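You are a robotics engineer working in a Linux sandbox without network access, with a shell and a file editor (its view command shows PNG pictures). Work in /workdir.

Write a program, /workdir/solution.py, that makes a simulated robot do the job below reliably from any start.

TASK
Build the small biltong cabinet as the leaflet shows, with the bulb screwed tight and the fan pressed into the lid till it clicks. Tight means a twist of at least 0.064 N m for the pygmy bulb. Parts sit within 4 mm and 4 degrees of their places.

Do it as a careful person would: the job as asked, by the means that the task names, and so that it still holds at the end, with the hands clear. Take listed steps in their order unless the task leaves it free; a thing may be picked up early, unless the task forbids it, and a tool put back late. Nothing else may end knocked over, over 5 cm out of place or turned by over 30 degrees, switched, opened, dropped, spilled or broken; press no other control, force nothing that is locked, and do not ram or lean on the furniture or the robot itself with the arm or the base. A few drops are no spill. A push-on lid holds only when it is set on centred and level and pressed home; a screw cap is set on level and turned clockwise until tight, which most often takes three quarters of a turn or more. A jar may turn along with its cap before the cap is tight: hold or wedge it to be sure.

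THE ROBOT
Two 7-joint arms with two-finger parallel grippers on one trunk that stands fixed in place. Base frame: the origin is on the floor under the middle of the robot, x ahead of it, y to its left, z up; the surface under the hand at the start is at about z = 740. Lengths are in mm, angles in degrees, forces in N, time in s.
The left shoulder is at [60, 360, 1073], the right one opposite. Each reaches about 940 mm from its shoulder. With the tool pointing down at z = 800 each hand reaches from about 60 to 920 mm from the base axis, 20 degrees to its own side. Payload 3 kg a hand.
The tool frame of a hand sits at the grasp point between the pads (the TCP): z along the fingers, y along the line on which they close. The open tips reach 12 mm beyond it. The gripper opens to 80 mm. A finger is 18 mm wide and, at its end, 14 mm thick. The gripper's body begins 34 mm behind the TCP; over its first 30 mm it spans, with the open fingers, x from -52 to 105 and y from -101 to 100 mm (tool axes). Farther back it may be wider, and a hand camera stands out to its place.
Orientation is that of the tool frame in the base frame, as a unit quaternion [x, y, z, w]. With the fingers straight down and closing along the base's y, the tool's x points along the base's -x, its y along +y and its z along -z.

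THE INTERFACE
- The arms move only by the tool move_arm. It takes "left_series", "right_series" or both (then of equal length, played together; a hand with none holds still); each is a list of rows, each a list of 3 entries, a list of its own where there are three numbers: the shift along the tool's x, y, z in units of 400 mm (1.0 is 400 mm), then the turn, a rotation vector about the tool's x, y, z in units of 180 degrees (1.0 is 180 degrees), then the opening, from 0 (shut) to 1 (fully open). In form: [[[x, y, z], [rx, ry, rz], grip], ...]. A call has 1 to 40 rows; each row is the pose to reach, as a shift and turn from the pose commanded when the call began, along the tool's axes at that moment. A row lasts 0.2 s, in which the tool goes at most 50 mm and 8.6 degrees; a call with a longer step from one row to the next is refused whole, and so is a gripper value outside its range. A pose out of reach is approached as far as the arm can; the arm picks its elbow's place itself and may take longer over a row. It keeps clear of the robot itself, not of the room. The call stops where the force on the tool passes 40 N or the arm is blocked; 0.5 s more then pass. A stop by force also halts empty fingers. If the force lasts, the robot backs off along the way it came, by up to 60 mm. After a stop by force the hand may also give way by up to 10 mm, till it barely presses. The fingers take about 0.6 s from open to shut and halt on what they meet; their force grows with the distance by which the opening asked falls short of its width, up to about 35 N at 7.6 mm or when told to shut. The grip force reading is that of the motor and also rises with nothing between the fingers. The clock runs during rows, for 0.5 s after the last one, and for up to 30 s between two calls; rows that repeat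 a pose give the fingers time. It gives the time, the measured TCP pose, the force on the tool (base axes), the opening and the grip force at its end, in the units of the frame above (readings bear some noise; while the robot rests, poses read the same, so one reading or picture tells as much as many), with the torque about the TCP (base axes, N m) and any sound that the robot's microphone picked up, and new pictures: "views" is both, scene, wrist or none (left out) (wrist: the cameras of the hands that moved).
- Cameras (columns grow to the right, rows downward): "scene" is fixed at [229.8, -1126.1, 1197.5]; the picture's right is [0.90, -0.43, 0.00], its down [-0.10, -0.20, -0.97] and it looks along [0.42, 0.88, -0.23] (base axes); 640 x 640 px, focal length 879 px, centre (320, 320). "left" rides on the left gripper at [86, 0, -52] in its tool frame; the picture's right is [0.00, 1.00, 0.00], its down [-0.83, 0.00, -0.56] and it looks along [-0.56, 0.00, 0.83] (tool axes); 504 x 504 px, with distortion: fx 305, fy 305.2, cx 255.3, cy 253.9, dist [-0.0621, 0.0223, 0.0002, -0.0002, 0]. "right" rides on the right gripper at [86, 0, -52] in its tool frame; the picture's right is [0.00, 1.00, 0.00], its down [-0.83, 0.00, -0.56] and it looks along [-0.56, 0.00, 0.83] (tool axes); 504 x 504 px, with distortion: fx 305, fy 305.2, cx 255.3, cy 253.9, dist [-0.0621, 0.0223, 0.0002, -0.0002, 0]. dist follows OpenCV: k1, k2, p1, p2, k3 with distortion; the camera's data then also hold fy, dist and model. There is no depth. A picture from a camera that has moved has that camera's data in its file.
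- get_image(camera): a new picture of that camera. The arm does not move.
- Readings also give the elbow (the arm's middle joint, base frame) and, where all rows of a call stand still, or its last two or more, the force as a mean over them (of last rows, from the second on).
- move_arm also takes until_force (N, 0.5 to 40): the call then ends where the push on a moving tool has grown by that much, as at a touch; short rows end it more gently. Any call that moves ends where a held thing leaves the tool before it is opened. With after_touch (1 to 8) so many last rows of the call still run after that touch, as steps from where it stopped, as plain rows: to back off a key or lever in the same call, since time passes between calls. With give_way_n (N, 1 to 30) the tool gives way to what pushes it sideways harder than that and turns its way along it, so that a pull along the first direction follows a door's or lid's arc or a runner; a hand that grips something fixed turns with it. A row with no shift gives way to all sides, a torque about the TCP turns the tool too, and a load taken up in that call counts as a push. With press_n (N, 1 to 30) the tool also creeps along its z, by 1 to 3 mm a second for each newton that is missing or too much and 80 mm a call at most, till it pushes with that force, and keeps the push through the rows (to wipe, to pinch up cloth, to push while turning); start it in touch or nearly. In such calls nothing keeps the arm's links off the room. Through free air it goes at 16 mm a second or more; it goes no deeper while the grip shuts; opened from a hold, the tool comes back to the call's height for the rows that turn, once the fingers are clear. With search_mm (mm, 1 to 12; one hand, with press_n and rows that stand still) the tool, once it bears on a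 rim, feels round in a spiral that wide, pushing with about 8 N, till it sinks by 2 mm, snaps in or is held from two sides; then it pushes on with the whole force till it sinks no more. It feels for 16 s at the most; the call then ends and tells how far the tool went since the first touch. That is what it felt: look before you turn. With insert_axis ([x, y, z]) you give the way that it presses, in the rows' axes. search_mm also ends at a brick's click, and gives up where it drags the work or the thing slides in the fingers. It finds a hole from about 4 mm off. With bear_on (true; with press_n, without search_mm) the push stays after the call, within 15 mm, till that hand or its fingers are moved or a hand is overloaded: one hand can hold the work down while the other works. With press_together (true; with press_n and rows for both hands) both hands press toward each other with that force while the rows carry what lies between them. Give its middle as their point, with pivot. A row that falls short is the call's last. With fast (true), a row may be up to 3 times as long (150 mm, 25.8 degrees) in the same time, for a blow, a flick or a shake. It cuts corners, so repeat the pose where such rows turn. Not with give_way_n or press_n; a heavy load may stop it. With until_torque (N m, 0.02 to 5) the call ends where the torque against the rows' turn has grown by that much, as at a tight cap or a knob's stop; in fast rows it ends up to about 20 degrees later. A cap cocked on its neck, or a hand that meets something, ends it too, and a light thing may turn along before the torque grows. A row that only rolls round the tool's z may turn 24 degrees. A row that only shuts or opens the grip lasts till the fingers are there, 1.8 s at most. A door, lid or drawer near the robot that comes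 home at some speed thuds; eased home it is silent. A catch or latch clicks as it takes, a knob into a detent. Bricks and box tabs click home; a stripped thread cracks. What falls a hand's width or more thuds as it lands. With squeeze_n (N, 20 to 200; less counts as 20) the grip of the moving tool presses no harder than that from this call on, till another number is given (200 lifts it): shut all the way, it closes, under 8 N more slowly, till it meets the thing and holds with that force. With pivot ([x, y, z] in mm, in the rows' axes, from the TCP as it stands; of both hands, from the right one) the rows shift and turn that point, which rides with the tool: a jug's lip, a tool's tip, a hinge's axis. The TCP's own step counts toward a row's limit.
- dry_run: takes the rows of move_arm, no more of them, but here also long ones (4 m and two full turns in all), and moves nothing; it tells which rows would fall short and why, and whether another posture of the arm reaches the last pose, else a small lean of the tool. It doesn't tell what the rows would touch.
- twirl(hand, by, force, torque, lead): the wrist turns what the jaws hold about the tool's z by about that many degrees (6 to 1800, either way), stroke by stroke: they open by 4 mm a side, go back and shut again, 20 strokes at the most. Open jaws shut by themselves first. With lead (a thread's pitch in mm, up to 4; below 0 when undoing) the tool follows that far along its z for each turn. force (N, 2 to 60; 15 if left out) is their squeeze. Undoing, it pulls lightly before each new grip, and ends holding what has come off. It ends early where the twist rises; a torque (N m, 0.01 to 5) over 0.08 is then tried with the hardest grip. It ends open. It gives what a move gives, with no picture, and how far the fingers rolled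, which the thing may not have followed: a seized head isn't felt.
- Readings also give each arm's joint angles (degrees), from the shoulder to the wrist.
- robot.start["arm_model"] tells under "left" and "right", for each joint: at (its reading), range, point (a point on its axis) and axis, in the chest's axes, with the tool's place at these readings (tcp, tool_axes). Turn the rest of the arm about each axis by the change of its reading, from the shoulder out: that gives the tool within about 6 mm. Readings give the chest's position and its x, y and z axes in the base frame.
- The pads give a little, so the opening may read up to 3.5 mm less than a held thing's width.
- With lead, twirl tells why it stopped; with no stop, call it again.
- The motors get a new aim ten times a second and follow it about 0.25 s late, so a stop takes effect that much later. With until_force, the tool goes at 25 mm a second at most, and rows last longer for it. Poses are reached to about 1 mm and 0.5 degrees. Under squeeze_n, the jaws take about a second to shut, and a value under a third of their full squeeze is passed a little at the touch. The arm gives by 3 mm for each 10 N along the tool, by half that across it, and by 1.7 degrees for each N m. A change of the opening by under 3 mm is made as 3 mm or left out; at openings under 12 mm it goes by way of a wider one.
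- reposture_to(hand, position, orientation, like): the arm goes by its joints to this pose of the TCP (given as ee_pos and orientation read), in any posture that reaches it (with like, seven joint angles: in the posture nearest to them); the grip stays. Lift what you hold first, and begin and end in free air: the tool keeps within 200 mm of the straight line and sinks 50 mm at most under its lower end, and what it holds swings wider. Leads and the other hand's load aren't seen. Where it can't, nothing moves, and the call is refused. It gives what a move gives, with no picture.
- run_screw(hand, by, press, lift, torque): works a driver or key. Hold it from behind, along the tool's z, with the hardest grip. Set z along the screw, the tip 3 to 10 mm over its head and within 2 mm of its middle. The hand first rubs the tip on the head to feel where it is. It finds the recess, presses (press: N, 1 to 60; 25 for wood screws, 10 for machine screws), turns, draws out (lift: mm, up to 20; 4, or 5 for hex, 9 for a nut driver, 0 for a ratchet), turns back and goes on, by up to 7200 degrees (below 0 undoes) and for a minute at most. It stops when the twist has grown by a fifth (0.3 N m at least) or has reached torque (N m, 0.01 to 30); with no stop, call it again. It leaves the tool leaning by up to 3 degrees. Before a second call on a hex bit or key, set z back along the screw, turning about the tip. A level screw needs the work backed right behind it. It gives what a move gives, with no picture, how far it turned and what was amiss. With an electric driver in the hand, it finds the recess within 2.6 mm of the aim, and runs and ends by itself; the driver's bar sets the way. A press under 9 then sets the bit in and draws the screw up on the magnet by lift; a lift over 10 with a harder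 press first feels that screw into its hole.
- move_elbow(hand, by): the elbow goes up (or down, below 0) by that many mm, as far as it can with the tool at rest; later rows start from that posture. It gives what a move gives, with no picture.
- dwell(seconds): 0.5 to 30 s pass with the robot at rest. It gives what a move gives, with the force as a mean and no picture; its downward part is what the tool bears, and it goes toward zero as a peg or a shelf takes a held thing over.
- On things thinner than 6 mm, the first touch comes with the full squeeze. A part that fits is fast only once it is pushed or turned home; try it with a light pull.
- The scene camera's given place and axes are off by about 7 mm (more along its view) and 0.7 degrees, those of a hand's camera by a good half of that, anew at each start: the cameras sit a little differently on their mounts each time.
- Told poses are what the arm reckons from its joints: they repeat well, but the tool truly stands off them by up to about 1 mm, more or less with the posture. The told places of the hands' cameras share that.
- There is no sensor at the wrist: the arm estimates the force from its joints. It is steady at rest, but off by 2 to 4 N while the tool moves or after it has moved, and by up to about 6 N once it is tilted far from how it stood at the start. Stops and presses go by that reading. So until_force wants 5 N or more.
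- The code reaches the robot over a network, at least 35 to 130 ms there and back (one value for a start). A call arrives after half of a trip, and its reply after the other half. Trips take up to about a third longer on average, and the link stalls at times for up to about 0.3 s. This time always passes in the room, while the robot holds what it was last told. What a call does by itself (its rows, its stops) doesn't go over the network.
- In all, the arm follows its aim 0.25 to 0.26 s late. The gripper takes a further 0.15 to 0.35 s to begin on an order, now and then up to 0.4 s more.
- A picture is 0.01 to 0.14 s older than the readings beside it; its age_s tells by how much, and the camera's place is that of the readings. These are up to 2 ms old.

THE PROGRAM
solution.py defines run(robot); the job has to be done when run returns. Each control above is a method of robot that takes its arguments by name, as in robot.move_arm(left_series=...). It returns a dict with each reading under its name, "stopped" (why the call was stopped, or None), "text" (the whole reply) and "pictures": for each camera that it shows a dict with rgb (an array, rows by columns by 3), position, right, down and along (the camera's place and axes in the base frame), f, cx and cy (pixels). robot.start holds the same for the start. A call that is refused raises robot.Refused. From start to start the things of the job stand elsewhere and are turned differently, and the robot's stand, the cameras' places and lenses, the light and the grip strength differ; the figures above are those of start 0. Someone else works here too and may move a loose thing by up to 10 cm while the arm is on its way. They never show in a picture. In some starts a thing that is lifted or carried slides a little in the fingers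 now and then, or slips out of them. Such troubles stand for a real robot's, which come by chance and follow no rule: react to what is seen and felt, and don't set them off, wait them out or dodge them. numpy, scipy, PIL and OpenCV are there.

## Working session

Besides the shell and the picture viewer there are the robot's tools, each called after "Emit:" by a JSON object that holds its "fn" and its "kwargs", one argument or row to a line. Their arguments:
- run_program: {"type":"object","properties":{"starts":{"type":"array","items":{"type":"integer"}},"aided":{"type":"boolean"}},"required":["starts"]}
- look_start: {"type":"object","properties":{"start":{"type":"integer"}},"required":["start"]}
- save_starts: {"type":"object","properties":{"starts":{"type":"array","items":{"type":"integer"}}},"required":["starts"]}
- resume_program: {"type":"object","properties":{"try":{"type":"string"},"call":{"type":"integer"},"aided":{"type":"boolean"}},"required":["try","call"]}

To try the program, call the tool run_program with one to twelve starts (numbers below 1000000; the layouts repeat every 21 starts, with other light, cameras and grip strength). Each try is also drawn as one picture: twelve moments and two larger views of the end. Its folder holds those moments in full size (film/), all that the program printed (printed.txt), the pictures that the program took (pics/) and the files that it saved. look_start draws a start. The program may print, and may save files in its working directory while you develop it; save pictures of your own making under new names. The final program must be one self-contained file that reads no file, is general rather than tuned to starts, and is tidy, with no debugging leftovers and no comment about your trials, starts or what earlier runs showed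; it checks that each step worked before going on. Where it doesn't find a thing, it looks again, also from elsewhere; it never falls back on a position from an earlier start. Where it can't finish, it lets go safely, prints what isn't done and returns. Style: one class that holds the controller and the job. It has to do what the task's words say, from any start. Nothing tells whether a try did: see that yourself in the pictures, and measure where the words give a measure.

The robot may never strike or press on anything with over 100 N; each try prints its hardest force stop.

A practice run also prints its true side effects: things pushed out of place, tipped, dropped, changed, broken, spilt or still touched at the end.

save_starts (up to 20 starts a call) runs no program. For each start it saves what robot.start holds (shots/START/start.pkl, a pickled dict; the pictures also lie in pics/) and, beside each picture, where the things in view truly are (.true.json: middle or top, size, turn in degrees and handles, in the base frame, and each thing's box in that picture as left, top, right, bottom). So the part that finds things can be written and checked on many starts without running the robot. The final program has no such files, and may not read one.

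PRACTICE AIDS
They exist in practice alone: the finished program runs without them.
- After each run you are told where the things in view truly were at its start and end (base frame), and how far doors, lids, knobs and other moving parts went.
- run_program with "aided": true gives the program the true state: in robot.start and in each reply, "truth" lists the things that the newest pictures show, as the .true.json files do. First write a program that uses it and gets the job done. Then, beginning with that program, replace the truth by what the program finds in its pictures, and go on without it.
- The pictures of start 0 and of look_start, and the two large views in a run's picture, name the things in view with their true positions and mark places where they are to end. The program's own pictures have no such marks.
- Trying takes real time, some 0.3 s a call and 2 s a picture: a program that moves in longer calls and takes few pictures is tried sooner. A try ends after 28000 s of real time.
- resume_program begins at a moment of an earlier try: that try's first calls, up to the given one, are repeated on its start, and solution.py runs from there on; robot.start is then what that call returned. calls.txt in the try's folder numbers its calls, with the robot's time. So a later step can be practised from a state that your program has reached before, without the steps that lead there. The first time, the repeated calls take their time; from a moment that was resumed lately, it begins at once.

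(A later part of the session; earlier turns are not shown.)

View /tmp/m0.png

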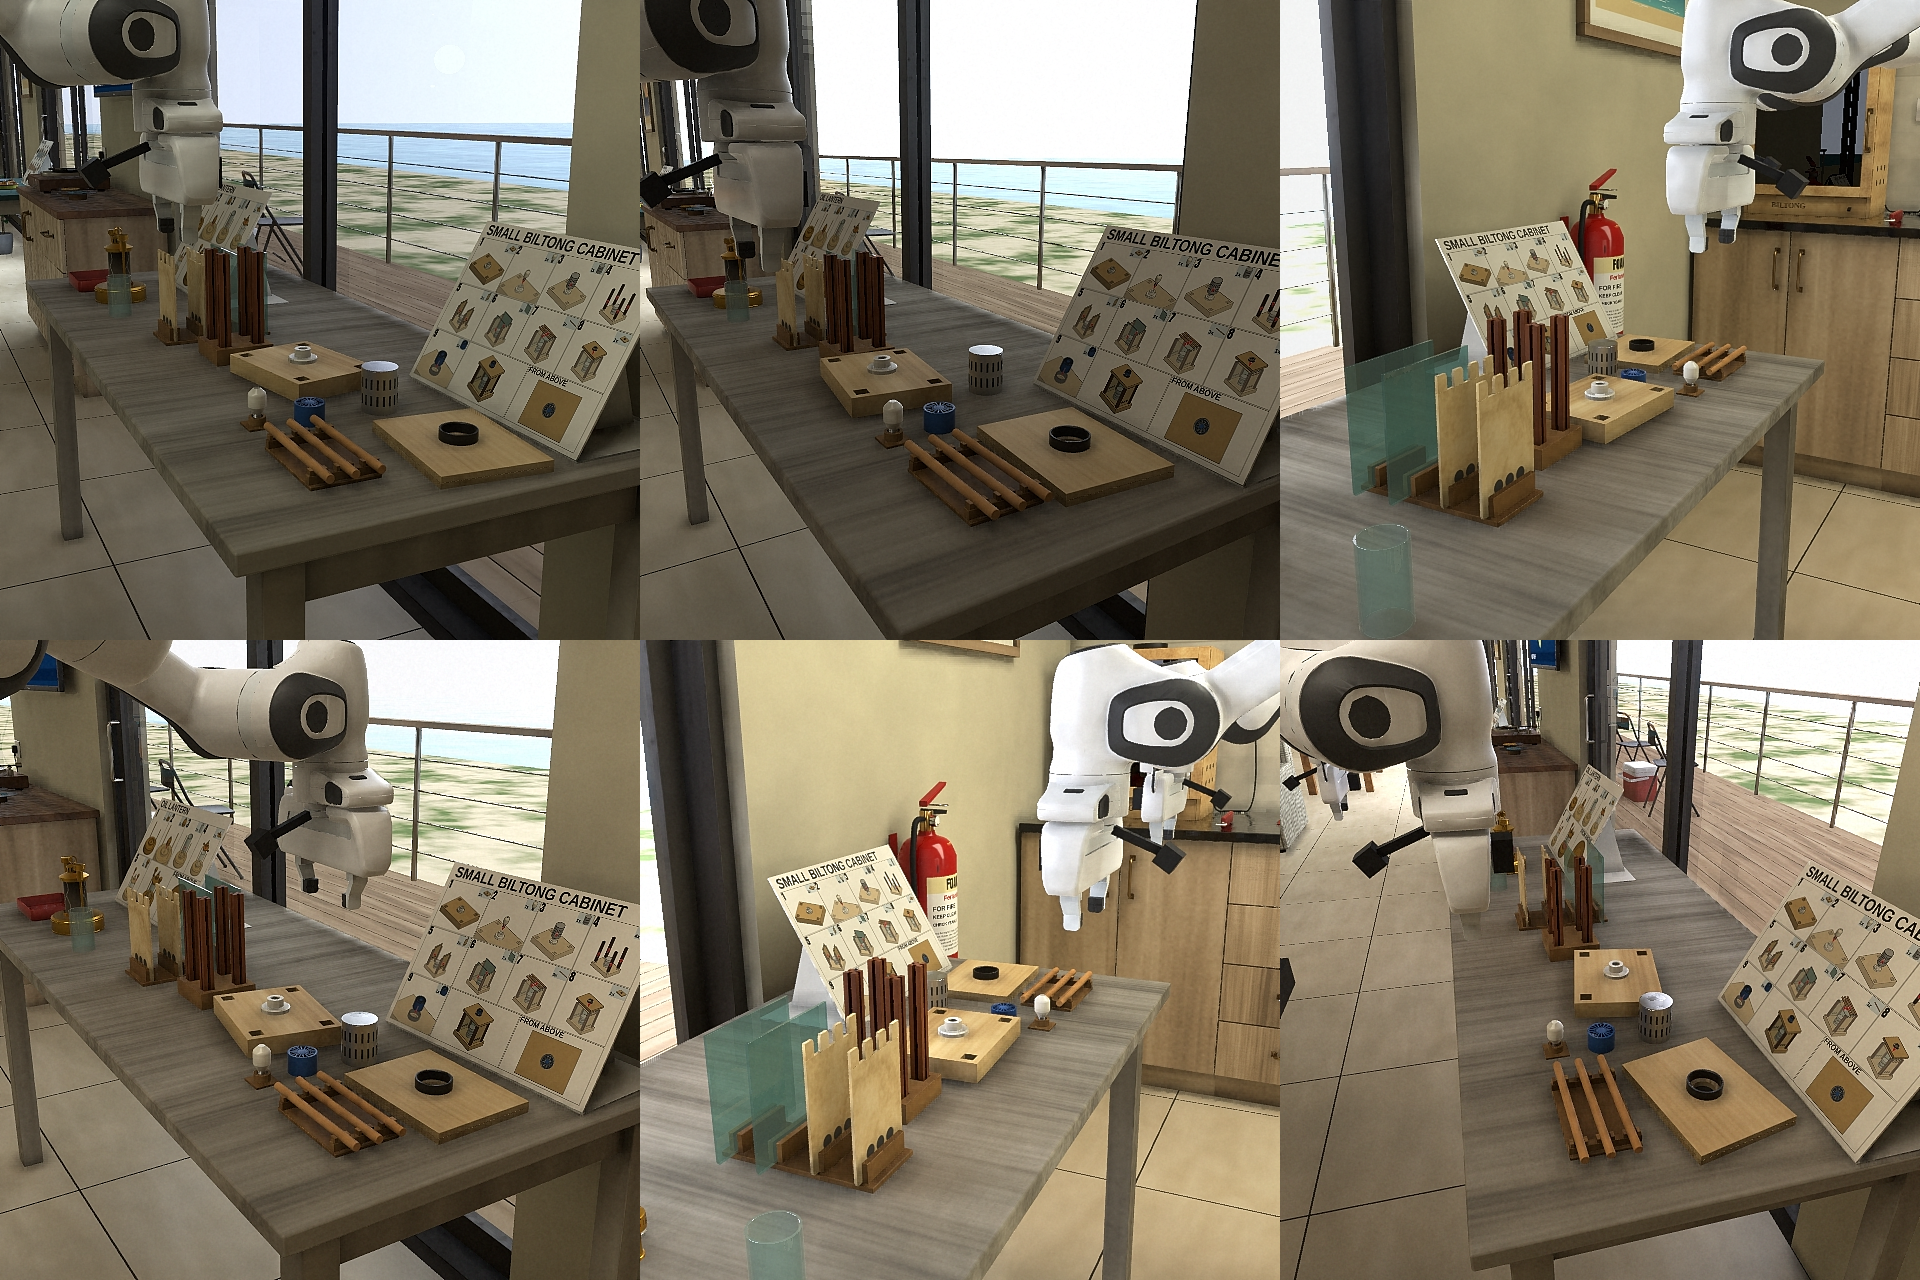

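```bash
cd /workdir; mkdir -p dev; cat > dev/explib.py <<'E'
import numpy as np, cv2, pickle, json
from scipy.spatial.transform import Rotation as Rot, Slerp

DOWN = np.diag([-1.0, 1.0, -1.0])
def rz(a): return Rot.from_euler('z', a, degrees=True).as_matrix()
def ry(a): return Rot.from_euler('y', a, degrees=True).as_matrix()
def rx(a): return Rot.from_euler('x', a, degrees=True).as_matrix()
def down(yaw=0.0, pitch=0.0, roll=0.0):
    """pitch>0: fingers point forward"""
    return rz(yaw) @ ry(-pitch) @ rx(roll) @ DOWN
CAM_OFF = np.array([86.0, 0, -52.0])
CAM_AL = np.array([-0.56, 0, 0.83]); CAM_AL /= np.linalg.norm(CAM_AL)

class X:
    def __init__(s, robot):
        s.r = robot; s.last = robot.start; s.n = 0
        s.grip = {h: min(1, s.last[h+'_gripper_width']/80) for h in ('left','right')}
        s.cmd = {}
        for h in ('left','right'): s.sync(h)
    def pose(s, h):
        return np.array(s.last[h+'_ee_pos'], float), Rot.from_quat(s.last[h+'_orientation']).as_matrix()
    def sync(s, h): s.cmd[h] = s.pose(h)
    def rows(s, h, p, R, grip=None, step=45, ang=8, hold=0):
        p0, R0 = s.cmd[h]
        g = s.grip[h] if grip is None else grip
        d = R0.T @ (np.array(p, float) - p0); rv = Rot.from_matrix(R0.T @ R).as_rotvec()
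        n = max(1, int(np.ceil(max(np.linalg.norm(d)/step, np.degrees(np.linalg.norm(rv))/ang))))
        rows = [[(d*k/n/400).tolist(), (rv*k/n/np.pi).tolist(), float(g)] for k in range(1, n+1)]
        return rows + [rows[-1]]*hold
    def go(s, h, p=None, R=None, grip=None, step=45, ang=8, hold=0, say=True, **kw):
        p = s.cmd[h][0] if p is None else np.array(p, float)
        R = s.cmd[h][1] if R is None else R
        while True:
            rows = s.rows(h, p, R, grip, step, ang, hold)
            part = rows[:40]
            s.last = s.r.move_arm(**{h+'_series': part}, **kw)
            if grip is not None: s.grip[h] = grip
            p0, R0 = s.cmd[h]
            s.cmd[h] = (p0 + R0 @ np.array(part[-1][0])*400, R0 @ Rot.from_rotvec(np.array(part[-1][1])*np.pi).as_matrix())
            pm, Rm = s.pose(h)
            err = pm - s.cmd[h][0]; ae = np.degrees(Rot.from_matrix(Rm @ s.cmd[h][1].T).as_rotvec())
            if say: print(h, 't', s.last['t'], 'at', pm, 'err', err.round(1), ae.round(2), 'F', s.last[h+'_ft_force'], 'T', s.last[h+'_ft_torque'], 'w', s.last[h+'_gripper_width'], s.last[h+'_finger_force'], 'q', s.last[h+'_joint angles'], 'STOP' if s.last['stopped'] else '', s.last['stopped'] or '')
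            if s.last['stopped'] or np.linalg.norm(err) > 5 or kw:
                s.sync(h); break
            if len(rows) <= 40: break
        return s.last
    def snap(s, cam, name):
        r = s.r.get_image(camera=cam)
        pic = dict(r['pictures'][cam]); pic['truth'] = r.get('truth')
        pic['reply'] = {k: v for k, v in r.items() if k not in ('pictures',)}
        pickle.dump(pic, open(f'x_{name}.pkl', 'wb'))
        cv2.imwrite(f'x_{name}.png', pic['rgb'][:, :, ::-1])
        return pic
    def look(s, h, target, dist, R, name):
        p = np.array(target, float) - R @ (CAM_AL*dist + CAM_OFF)
        s.go(h, p, R)
        return s.snap(h, name)
E
cat > dev/e1.py <<'E'
def run(robot):
    x = X(robot)
    print(robot.start.keys())
    print(robot.start.get('truth'))
    x.go('right', [650,-150,1080], down(0))
    x.look('right', [1030,-170,860], 330, down(0,25), 'leaf')
    x.look('right', [1030,-170,860], 250, down(0,25), 'leaf2')
    x.go('right', [700,-150,1000], down(0))
    x.look('right', [880,-187,760], 260, down(0,-20), 'lid')
    x.look('right', [700,-150,760], 220, down(0,-20), 'rods')
    x.look('right', [720,0,760], 220, down(0,-10), 'bulb')
    x.go('right', [500,-300,1050], down(0))
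    x.go('left', [600,500,1100], down(0))
    x.go('left', [700,200,1100], down(0))
    x.look('left', [822,193,770], 270, down(0,-25), 'base')
    x.go('left', [700,200,1100], down(0))
    x.look('left', [770,385,940], 170, down(0,-30), 'posts')
    x.look('left', [780,555,916], 220, down(0,-30), 'panels')
    print(x.last['text'])
E
cat dev/explib.py dev/e1.py > solution.py
```

```text
(no output)
```

Emit:
{"fn": "run_program", "kwargs": {
  "starts": [0],
  "aided": true
}}

```text
start 0: the program ran to its end; ended at 27 s after 22 calls; force stops 0; side effects: none; picture: runs/002_start0/film.png
truly, at the start (base frame, mm): cabinet base middle [822.0, 193.0, 768.0], turned -79.0 degrees; grooved post middle [738.0, 417.0, 843.0], turned -90.0 degrees; grooved post middle [738.0, 353.0, 843.0], turned -90.0 degrees; grooved post middle [802.0, 417.0, 843.0], turned -90.0 degrees; grooved post middle [802.0, 353.0, 843.0], turned -90.0 degrees; clear wide panel middle [810.0, 555.0, 832.0], turned -90.0 degrees; notched end panel middle [690.0, 555.0, 832.0], turned -90.0 degrees; clear wide panel middle [870.0, 555.0, 832.0], turned -90.0 degrees; notched end panel middle [750.0, 555.0, 832.0], turned -90.0 degrees; hanging rod middle [660.0, -150.0, 764.0], turned -90.0 degrees; hanging rod middle [694.0, -150.0, 764.0], turned -90.0 degrees; hanging rod middle [730.0, -150.0, 764.0], turned -90.0 degrees; slotted drip shield middle [867.0, 5.0, 778.0], turned -105.0 degrees; cabinet lid middle [883.0, -187.0, 756.0], turned -95.0 degrees; pygmy bulb middle [670.0, 15.0, 771.0], turned -90.0 degrees; blue fan middle [746.0, -2.0, 756.0], turned -81.0 degrees
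truly, at the end (base frame, mm): cabinet base middle [822.0, 193.0, 768.0], turned -79.0 degrees; grooved post middle [738.0, 417.0, 843.0], turned -90.0 degrees; grooved post middle [738.0, 353.0, 843.0], turned -90.0 degrees; grooved post middle [802.0, 417.0, 843.0], turned -90.0 degrees; grooved post middle [802.0, 353.0, 843.0], turned -90.0 degrees; clear wide panel middle [810.0, 555.0, 832.0], turned -90.0 degrees; notched end panel middle [690.0, 555.0, 832.0], turned -90.0 degrees; clear wide panel middle [870.0, 555.0, 832.0], turned -90.0 degrees; notched end panel middle [750.0, 555.0, 832.0], turned -90.0 degrees; hanging rod middle [660.0, -150.0, 764.0], turned -90.0 degrees; hanging rod middle [694.0, -150.0, 764.0], turned -90.0 degrees; hanging rod middle [730.0, -150.0, 764.0], turned -90.0 degrees; slotted drip shield middle [867.0, 5.0, 778.0], turned -105.0 degrees; cabinet lid middle [883.0, -187.0, 756.0], turned -95.0 degrees; pygmy bulb middle [670.0, 15.0, 771.0], turned -90.0 degrees; blue fan middle [746.0, -2.0, 756.0], turned -81.0 degrees
 err [-0.2 -0.2 -0.2] [-0.13 -0.08 -0.09] F [0.6, 1.2, 0.3] T [-0.07, 0.06, -0.18] w 79.9 0.1 q [13.6, 47.7, 4.1, 70.2, 2.5, 81.3, 16.2]  
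right t 11.0 at [707.2  -1.2 895.2] err [ 1.  -1.2  0.4] [-0.14  0.33 -0.33] F [-1.3, 1.3, 0.4] T [0.0, -0.18, -0.16] w 79.9 0.0 q [24.7, 53.3, 5.3, 61.3, 0.6, 74.7, 28.4]  
right t 13.7 at [ 499.2 -299.7 1050.6] err [-0.8  0.3  0.6] [-0.23  0.11 -0.23] F [0.4, 2.3, -1.5] T [-0.23, -0.01, -0.19] w 79.9 0.0 q [10.4, -16.4, -2.4, 139.7, -1.0, 56.9, 8.8]  
left t 16.8 at [ 600.   500.9 1099.5] err [ 0.   0.9 -0.5] [ 0.11  0.11 -0.  ] F [0.5, -2.1, 2.2] T [0.33, 0.14, 0.16] w 79.9 0.1 q [-32.5, 0.7, 17.9, 113.4, -0.4, 66.0, -14.3]  
left t 19.1 at [ 699.5  200.2 1099.5] err [-0.5  0.2 -0.5] [ 0.23  0.11 -0.  ] F [-1.3, -2.6, 0.5] T [0.19, 0.04, 0.03] w 79.9 0.1 q [-12.3, 21.6, 31.8, 88.6, -11.9, 73.3, 21.1]  
left t 21.3 at [ 776.6  197.6 1014.2] err [-59.1   4.6  61. ] [  0.16 -10.64   0.2 ] F [-0.2, -2.3, 2.7] T [0.08, 0.03, 0.03] w 79.9 0.1 q [3.9, 61.1, 24.8, 31.5, -17.4, 103.6, 17.3]  
left t 23.8 at [ 701.8  198.9 1100.1] err [ 1.8 -1.1  0.1] [-0.34  0.11  0.  ] F [-1.2, -1.9, 0.7] T [0.15, 0.02, 0.1] w 79.9 0.0 q [-11.6, 22.0, 31.0, 87.8, -11.3, 73.4, 20.8]  
left t 25.5 at [ 767.   312.3 1050. ] err [-39.6 -72.7  28.4] [ -0.25 -11.36  -0.05] F [0.2, -2.7, 1.5] T [0.29, 0.02, -0.11] w 79.9 0.0 q [-2.1, 59.9, 19.9, 26.7, -14.7, 113.1, 7.2]  
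left t 26.6 at [ 766.4  314.2 1050.6] err [ -46.7 -240.8    3.2] [ -0.11 -11.36   0.03] F [-0.5, -0.9, 1.7] T [0.11, -0.01, 0.08] w 79.9 0.1 q [-1.5, 61.3, 19.2, 23.9, -14.6, 114.4, 6.7]  
t: 26.6
left_ee_pos: [766.4, 314.2, 1050.6]
left_orientation: [0.0, 0.987, -0.001, -0.162]
left_ft_force: [-0.5, -0.9, 1.7]
left_ft_torque: [0.11, -0.01, 0.08]
left_gripper_width: 79.9
left_finger_force: 0.1
left_joint angles: [-1.5, 61.3, 19.2, 23.9, -14.6, 114.4, 6.7]
left_elbow: [375.1, 341.0, 1156.0]
left hand out of reach, approached as far as the arm can: row 1 (row 1: the arm is stretched; short by 39.0 mm and 2.0 degrees)
right_ee_pos: [499.5, -299.2, 1050.3]
right_orientation: [0.001, 1.0, -0.001, -0.001]
right_ft_force: [-0.1, 2.1, -2.3]
right_ft_torque: [-0.19, -0.07, -0.17]
right_gripper_width: 79.9
right_finger_force: 0.1
right_joint angles: [10.4, -16.4, -2.4, 139.6, -0.9, 56.9, 8.8]
right_elbow: [51.0, -365.1, 1399.0]
left joints allow a turn about the tool's z of: [220.0, -110.0]
chest position: [-0.0, -0.1, 1073.1]
chest axes: [[1.0, 0.0, 0.0], [0.0, 1.0, 0.0], [0.0, 0.0, 1.0]]
```

```bash
cd /workdir; ls runs/002_start0 runs/002_start0/*/; cat runs/002_start0/calls.txt; head -c 3000 runs/002_start0/printed.txt; cd runs/002_start0; python3 -c "
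import cv2,numpy as np
a=cv2.imread('x_leaf.png');b=cv2.imread('x_leaf2.png')
m=np.hstack([cv2.resize(cv2.rotate(i,cv2.ROTATE_180),None,fx=2,fy=2,interpolation=cv2.INTER_CUBIC) for i in (a,b)])
cv2.imwrite('/tmp/m0.png',m)
"
```

```text
runs/002_start0:
calls.txt
film
film.png
pics
printed.txt
solution.py
x_base.pkl
x_base.png
x_bulb.pkl
x_bulb.png
x_leaf.pkl
x_leaf.png
x_leaf2.pkl
x_leaf2.png
x_lid.pkl
x_lid.png
x_panels.pkl
x_panels.png
x_posts.pkl
x_posts.png
x_rods.pkl
x_rods.png

runs/002_start0/film/:
00_0s.png
01_0s.png
02_6s.png
03_6s.png
04_14s.png
05_14s.png
06_19s.png
07_19s.png
08_26s.png
09_26s.png
10_27s.png
11_27s.png

runs/002_start0/pics/:
000_left.json
000_left.png
000_right.json
000_right.png
000_scene.json
000_scene.png
003_right.json
003_right.png
005_right.json
005_right.png
009_right.json
009_right.png
011_right.json
011_right.png
013_right.json
013_right.png
020_left.json
020_left.png
024_left.json
024_left.png
026_left.json
026_left.png
1 1.4 s move_arm
2 3.0 s move_arm
3 3.1 s get_image
4 4.3 s move_arm
5 4.4 s get_image
6 6.1 s move_arm
7 7.8 s move_arm
8 7.9 s get_image
9 9.4 s move_arm
10 9.6 s get_image
11 11.0 s move_arm
12 11.1 s get_image
13 13.7 s move_arm
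14 16.8 s move_arm
15 19.1 s move_arm
16 21.3 s move_arm
17 21.4 s get_image
18 23.8 s move_arm
19 25.5 s move_arm
20 25.6 s get_image
21 26.6 s move_arm
22 26.7 s get_image
dict_keys(['stopped', 'text', 't', 'left_ee_pos', 'left_orientation', 'left_ft_force', 'left_ft_torque', 'left_gripper_width', 'left_finger_force', 'left_joint angles', 'left_elbow', 'right_ee_pos', 'right_orientation', 'right_ft_force', 'right_ft_torque', 'right_gripper_width', 'right_finger_force', 'right_joint angles', 'right_elbow', 'chest position', 'chest axes', 'truth', 'pictures', 'arm_model'])
[{'name': 'cabinet base', 'centre': [822.0, 193.0, 768.0], 'size': [212.0, 162.0, 57.0], 'yaw': -79.0, 'tilt': 0, 'foot_top_z': [740.0, 797.0]}, {'name': 'grooved post', 'centre': [738.0, 417.0, 843.0], 'size': [20.0, 20.0, 195.0], 'yaw': -90.0, 'tilt': 0, 'foot_top_z': [746.0, 941.0]}, {'name': 'grooved post', 'centre': [738.0, 353.0, 843.0], 'size': [20.0, 20.0, 195.0], 'yaw': -90.0, 'tilt': 0, 'foot_top_z': [746.0, 941.0]}, {'name': 'grooved post', 'centre': [802.0, 417.0, 843.0], 'size': [20.0, 20.0, 195.0], 'yaw': -90.0, 'tilt': 0, 'foot_top_z': [746.0, 941.0]}, {'name': 'grooved post', 'centre': [802.0, 353.0, 843.0], 'size': [20.0, 20.0, 195.0], 'yaw': -90.0, 'tilt': 0, 'foot_top_z': [746.0, 941.0]}, {'name': 'clear wide panel', 'centre': [810.0, 555.0, 832.0], 'size': [160.0, 4.0, 168.0], 'yaw': -90.0, 'tilt': 0, 'foot_top_z': [748.0, 916.0]}, {'name': 'notched end panel', 'centre': [690.0, 555.0, 832.0], 'size': [110.0, 4.0, 168.0], 'yaw': -90.0, 'tilt': 0, 'foot_top_z': [748.0, 916.0]}, {'name': 'clear wide panel', 'centre': [870.0, 555.0, 832.0], 'size': [160.0, 4.0, 168.0], 'yaw': -90.0, 'tilt': 0, 'foot_top_z': [748.0, 916.0]}, {'name': 'notched end panel', 'centre': [750.0, 555.0, 832.0],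 'size': [110.0, 4.0, 168.0], 'yaw': -90.0, 'tilt': 0, 'foot_top_z': [748.0, 916.0]}, {'name': 'hanging rod', 'centre': [660.0, -150.0, 764.0], 'size': [200.0, 12.0, 12.0], 'yaw': -90.0, 'tilt': 9, 'foot_top_z': [757.0, 771.0]}, {'name': 'hanging rod', 'centre': [694.0, -150.0, 764.0], 'size': [200.0, 12.0, 12.0], 'yaw': -90.0, 'tilt': 9, 'foot_top_z': [757.0, 771.0]}, {'name': 'hanging rod', 'centre': [730.0, -150.0, 764.0], 'size': [200.0, 12.0, 12.0], 'yaw': -90.0, 'tilt': 9, 'foot_top_z': [757.0, 771.0]}, {'name': 'slotted drip shield', 'centre': [867.0, 5.0, 778.0], 'size': [56.0, 56.0, 77.0], 'yaw': -105.0, 'tilt': 0, 'foot_top_z': [740.0, 817.0]}, {'name': 'cabinet lid', 'centre': [883.0, -187.0, 756.0], 'size': [212.0, 162.0, 32.0], 'yaw': -95.0, 'tilt': 0, 'foot_top_z': [740.0, 772.0]}, {'name': 'pygmy bulb', 'centre': [670.0, 15.0, 771.0], 'size': [27.0, 27.0, 55.0], 'yaw': -90.0, 'tilt': 0, 'foot_top_z': [744.0, 799.0]}, {'name': 'blue fan', 'centre': [746.0, -2.0, 756.0], 'size': [46.0, 46.0, 32.0], 'yaw': -81.0, 'tilt': 0, 'foot_top_z': [740.0, 772.0]}]
right t 1.4 at [ 650.  -150.7 1080.4] err [ 0.  -0.7  0.4] [0.   0.11 0.11] F [-1.8, -0.7, -0.8] T [0.04, -0.38, -0.03] w 79.9 0.0 q [17.7, 13.3, 2.1, 99.7, -0.4, 67.1, 19.8]  
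right t 3.0 at [ 846.6 -170.8 1020.4] err [-0.4 -0.8  1.3] [ 0.    0.29 -0.  ] F [-0.6, 2.3, -1.4] T [-0.12, -0.2
```

View /tmp/m0.png

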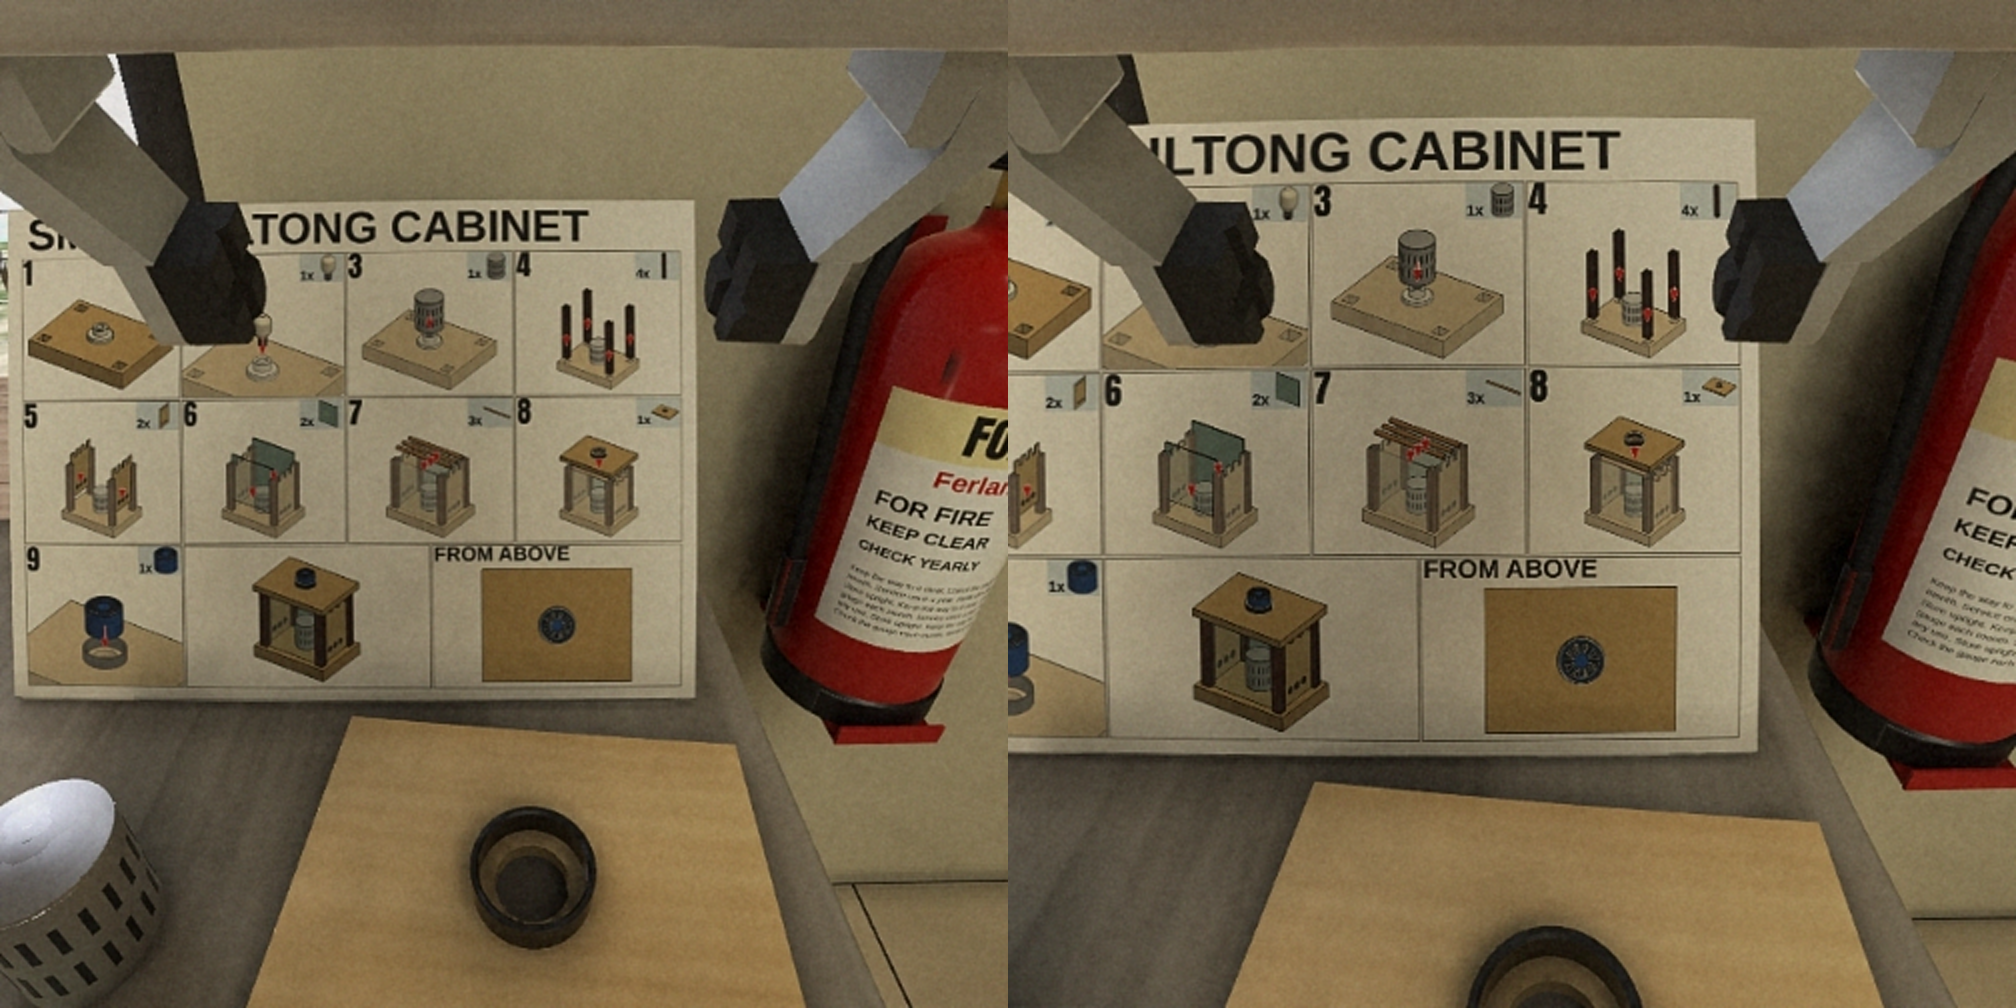

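```bash
cd /workdir; cat > dev/mont.py <<'E'
import cv2,numpy as np,sys
# usage: mont.py out scale cols files...
out,sc,cols=sys.argv[1],float(sys.argv[2]),int(sys.argv[3])
ims=[]
for f in sys.argv[4:]:
    i=cv2.imread(f)
    if i.shape[0]==640 and any(cv2.imread(g).shape[0]==504 for g in sys.argv[4:]): i=cv2.resize(i,(504,504),interpolation=cv2.INTER_AREA)
    i=cv2.resize(i,None,fx=sc,fy=sc,interpolation=cv2.INTER_CUBIC)
    cv2.putText(i,f.split('/')[-1],(5,15),0,0.5,(0,255,255),1)
    ims.append(i)
while len(ims)%cols: ims.append(np.zeros_like(ims[0]))
cv2.imwrite(out,np.vstack([np.hstack(ims[i:i+cols]) for i in range(0,len(ims),cols)]))
E
cd runs/002_start0; python3 ../../dev/mont.py /tmp/m0.png 1.3 3 x_lid.png x_rods.png x_bulb.png x_base.png x_posts.png x_panels.png; tail -c +2950 printed.txt | head -12
```

```text
.    0.29 -0.  ] F [-0.6, 2.3, -1.4] T [-0.12, -0.27, -0.11] w 79.9 0.1 q [15.7, 39.2, -1.9, 76.6, -7.4, 40.5, 19.1]  
right t 4.3 at [ 915.7 -170.5  978.1] err [ 0.1 -0.5  0.2] [ 0.02  0.04 -0.11] F [0.1, 2.0, -0.1] T [-0.05, -0.32, -0.05] w 79.9 0.0 q [13.9, 62.5, -1.3, 41.8, -5.8, 51.5, 16.3]  
right t 6.1 at [ 699.9 -150.4  999.9] err [-0.1 -0.4 -0.1] [-0.   -0.23  0.11] F [1.0, 2.3, -0.9] T [-0.1, 0.02, -0.01] w 79.9 0.0 q [15.9, 25.2, 2.6, 94.2, -1.4, 60.3, 18.9]  
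right t 7.8 at [ 796.  -170.2  964.9] err [-84.1  16.8  30.9] [ 0.13 -9.45  0.09] F [-1.9, 0.5, -1.4] T [0.0, -0.03, -0.09] w 79.9 0.0 q [12.9, 65.4, 2.6, 28.8, 0.4, 96.1, 14.2]  
right t 9.4 at [ 709.6 -150.2  895. ] err [-0.2 -0.2 -0.2] [-0.13 -0.08 -0.09] F [0.6, 1.2, 0.3] T [-0.07, 0.06, -0.18] w 79.9 0.1 q [13.6, 47.7, 4.1, 70.2, 2.5, 81.3, 16.2]  
right t 11.0 at [707.2  -1.2 895.2] err [ 1.  -1.2  0.4] [-0.14  0.33 -0.33] F [-1.3, 1.3, 0.4] T [0.0, -0.18, -0.16] w 79.9 0.0 q [24.7, 53.3, 5.3, 61.3, 0.6, 74.7, 28.4]  
right t 13.7 at [ 499.2 -299.7 1050.6] err [-0.8  0.3  0.6] [-0.23  0.11 -0.23] F [0.4, 2.3, -1.5] T [-0.23, -0.01, -0.19] w 79.9 0.0 q [10.4, -16.4, -2.4, 139.7, -1.0, 56.9, 8.8]  
left t 16.8 at [ 600.   500.9 1099.5] err [ 0.   0.9 -0.5] [ 0.11  0.11 -0.  ] F [0.5, -2.1, 2.2] T [0.33, 0.14, 0.16] w 79.9 0.1 q [-32.5, 0.7, 17.9, 113.4, -0.4, 66.0, -14.3]  
left t 19.1 at [ 699.5  200.2 1099.5] err [-0.5  0.2 -0.5] [ 0.23  0.11 -0.  ] F [-1.3, -2.6, 0.5] T [0.19, 0.04, 0.03] w 79.9 0.1 q [-12.3, 21.6, 31.8, 88.6, -11.9, 73.3, 21.1]  
left t 21.3 at [ 776.6  197.6 1014.2] err [-59.1   4.6  61. ] [  0.16 -10.64   0.2 ] F [-0.2, -2.3, 2.7] T [0.08, 0.03, 0.03] w 79.9 0.1 q [3.9, 61.1, 24.8, 31.5, -17.4, 103.6, 17.3]  
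left t 23.8 at [ 701.8  198.9 1100.1] err [ 1.8 -1.1  0.1] [-0.34  0.11  0.  ] F [-1.2, -1.9, 0.7] T [0.15, 0.02, 0.1] w 79.9 0.0 q [-11.6, 22.0, 31.0, 87.8, -11.3, 73.4, 20.8]  
left t 25.5 at [ 767.   312.3 1050. ] err [-39.6 -72.7  28.4] [ -0.25 -11.36  -0.05] F [0.2, -2.7, 1.5] T [0.29, 0.02, -0.11] w 79.9 0.0 q [-2.1, 59.9, 19.9, 26.7, -14.7, 113.1, 7.2]  
```

View /tmp/m0.png

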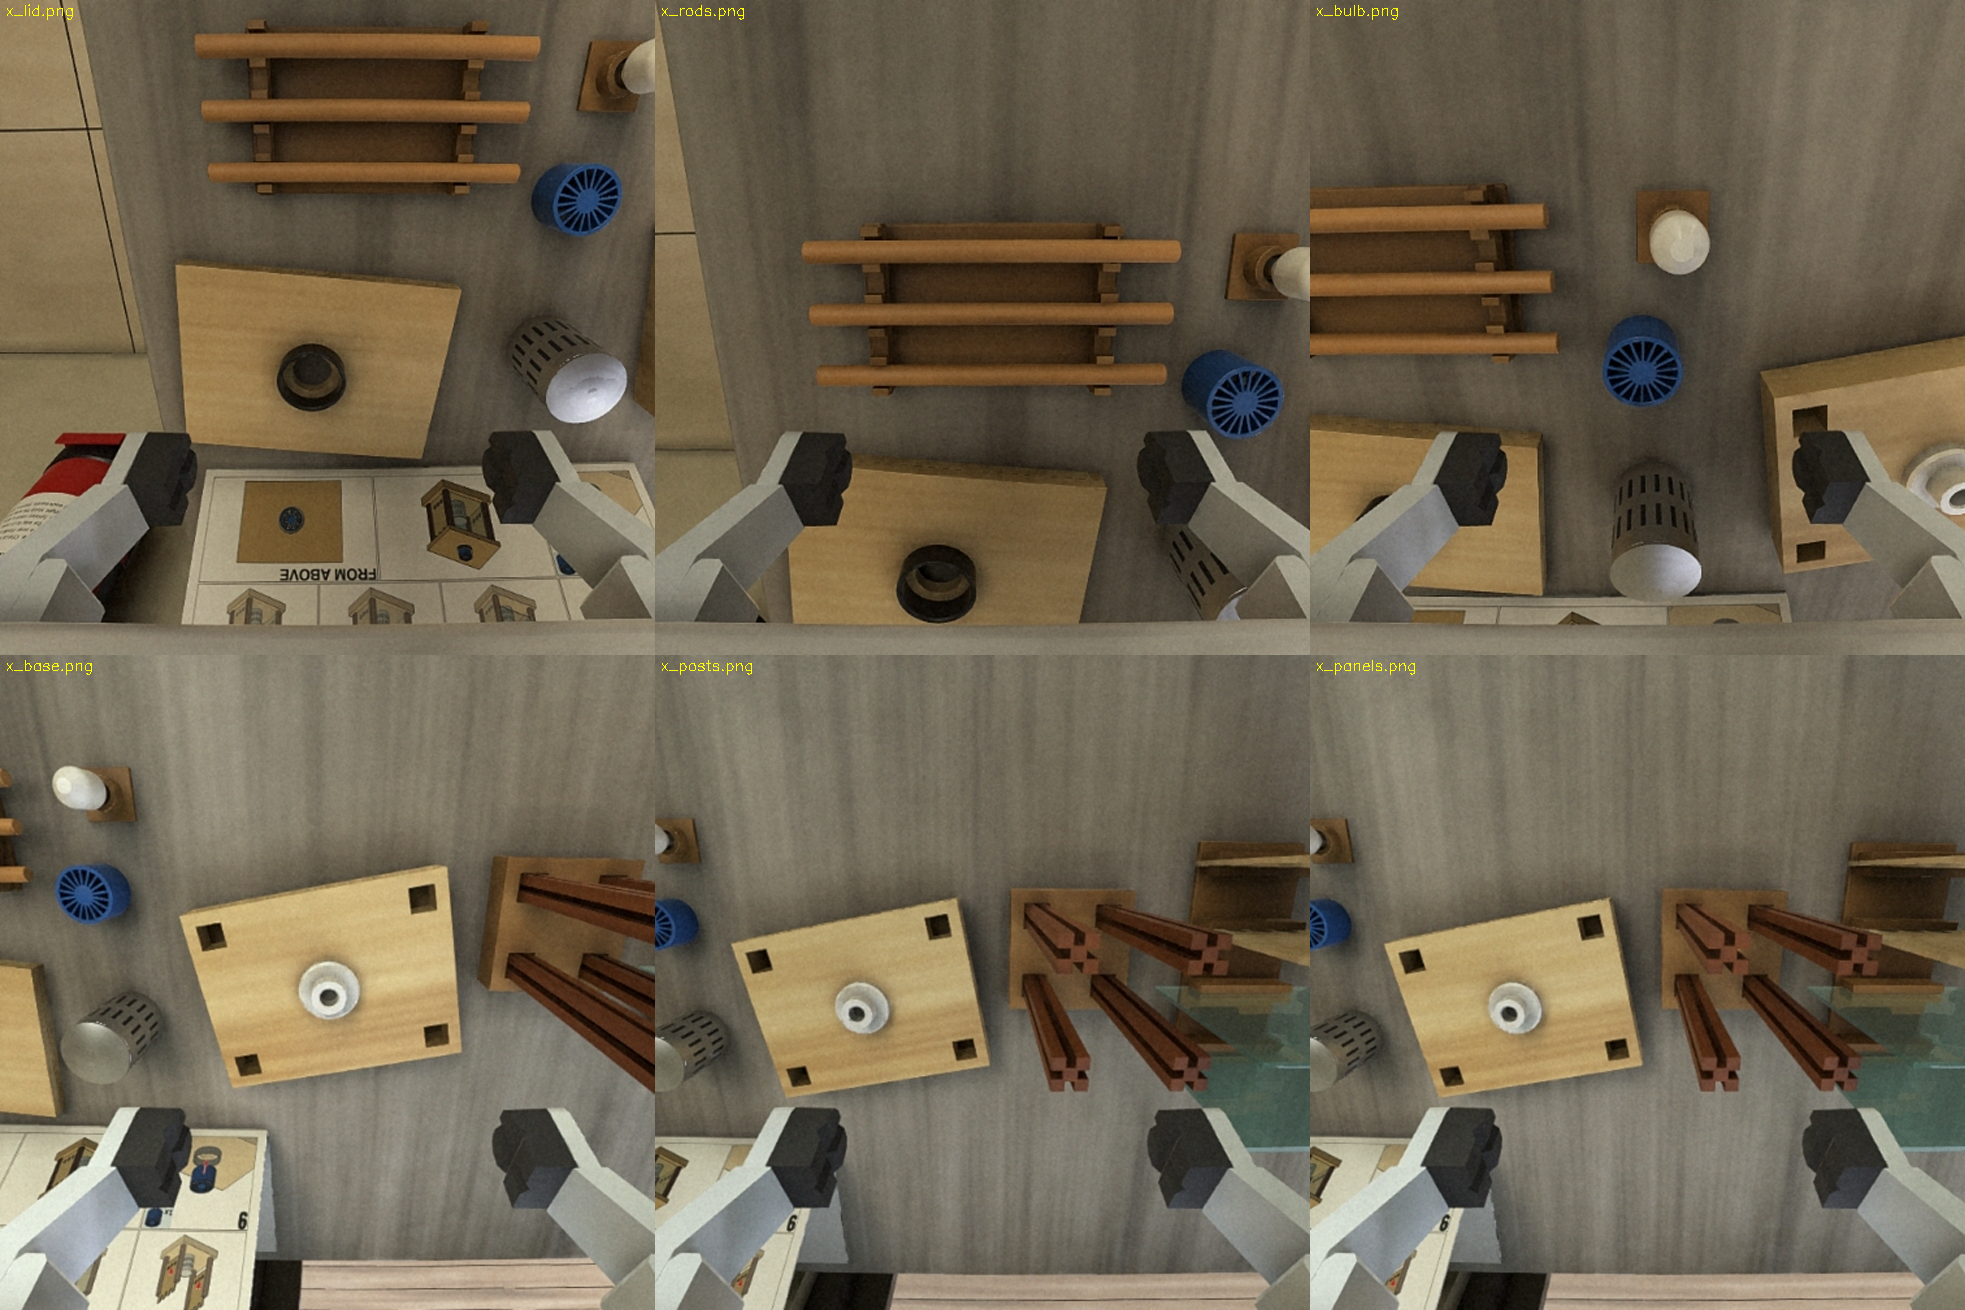

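```bash
cd /workdir; cat > dev/cam.py <<'E'
import numpy as np, cv2, pickle
def load(f): return pickle.load(open(f,'rb'))
def K(p): return np.array([[p['f'],0,p['cx']],[0,p.get('fy',p['f']),p['cy']],[0,0,1.]])
def D(p): return np.array(p.get('dist',[0,0,0,0,0]),float)
def Rc(p): return np.array([p['right'],p['down'],p['along']],float)
def proj(p,X):
    X=np.atleast_2d(np.array(X,float)); c=(X-p['position'])@Rc(p).T
    x,y=c[:,0]/c[:,2],c[:,1]/c[:,2]; k1,k2,p1,p2,k3=D(p); r2=x*x+y*y
    g=1+k1*r2+k2*r2*r2+k3*r2**3
    xd=x*g+2*p1*x*y+p2*(r2+2*x*x); yd=y*g+p1*(r2+2*y*y)+2*p2*x*y
    return np.stack([p['f']*xd+p['cx'],p.get('fy',p['f'])*yd+p['cy']],1)
def ray(p,uv):
    n=cv2.undistortPoints(np.array(uv,float).reshape(-1,1,2),K(p),D(p)).reshape(-1,2)
    return np.c_[n,np.ones(len(n))]@Rc(p)
def onz(p,uv,z):
    d=ray(p,uv); return p['position']+d*((z-p['position'][2])/d[:,2:3])
def ortho(p,o,u,v,nu,nv,res):
    """plane centred at o, image right=u, image down=v"""
    a=(np.arange(nu)-(nu-1)/2)*res; b=(np.arange(nv)-(nv-1)/2)*res
    X=np.array(o,float)+a[None,:,None]*np.array(u,float)+b[:,None,None]*np.array(v,float)
    uv=proj(p,X.reshape(-1,3)).reshape(nv,nu,2).astype(np.float32)
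    return cv2.remap(p['rgb'],uv[...,0],uv[...,1],cv2.INTER_CUBIC)
def grid(im,res,step=10,lab=20):
    im=im.copy(); h,w=im.shape[:2]; ov=im.copy()
    for k in range(-100,101):
        x=int(round((w-1)/2+k*step/res)); y=int(round((h-1)/2+k*step/res))
        if 0<=x<w:
            cv2.line(ov,(x,0),(x,h),(0,255,0),1)
            if (k*step)%lab==0: cv2.putText(im,str(k*step),(x+2,12),0,0.4,(255,255,0),1);cv2.putText(ov,str(k*step),(x+2,12),0,0.4,(255,255,0),1)
        if 0<=y<h:
            cv2.line(ov,(0,y),(w,y),(0,255,0),1)
            if (k*step)%lab==0: cv2.putText(im,str(k*step),(2,y-2),0,0.4,(255,255,0),1);cv2.putText(ov,str(k*step),(2,y-2),0,0.4,(255,255,0),1)
    return cv2.addWeighted(im,0.75,ov,0.25,0)
def save(f,im): cv2.imwrite(f,im[:,:,::-1])
E
cat > dev/e2.py <<'E'
def T(x, name, k=0):
    return [t for t in x.r.start['truth'] if t['name']==name][k]
def run(robot):
    x = X(robot)
    b = T(x,'cabinet base'); c = np.array(b['centre']); yaw = b['yaw']+90
    x.go('right', [450,-350,1050], down(0))
    x.go('left', [550,400,1080], down(0))
    x.go('left', [c[0]-60,c[1],1000], down(yaw))
    x.snap('left','b0')
    x.go('left', [c[0],c[1],860], down(yaw), grip=0.6)
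    x.snap('left','b1')
    x.go('left', [c[0],c[1],795], down(yaw), step=20, until_force=10)
    x.snap('left','b2')
    x.go('left', [c[0],c[1],795], down(yaw), grip=0, hold=3)
    print(x.r.dwell(seconds=0.5)['left_ft_force'])
    x.go('left', [c[0],c[1],805], down(yaw), step=3, hold=3)
    x.snap('left','b3'); x.snap('scene','s3')
    x.go('left', [620,170,805], down(0), step=20, ang=3)
    x.go('left', [620,170,794], down(0), step=3, hold=2)
    x.go('left', grip=0.7, hold=2)
    x.go('left', [620,170,860], down(0), grip=1)
    x.snap('left','b4')
    x.look('left', [620,170,770], 230, down(0,-30), 'b5')
    x.look('left', [620,170,770], 150, down(0,-30), 'b6')
    x.look('left', [620,170,770], 230, down(0,20), 'b7')
    x.go('left', [500,400,1080], down(0))
    x.look('left', [780,555,830], 300, down(30,10), 'p0')
    x.go('left', [500,400,1080], down(0))
    x.look('left', [770,385,940], 200, down(0,0), 'p1')
    x.go('left', [680,555,1050], down(0,-5))
    x.snap('left','p2')
    x.go('left', [500,500,1080], down(0))
E
cat dev/explib.py dev/e2.py > solution.py
```

```text
(no output)
```

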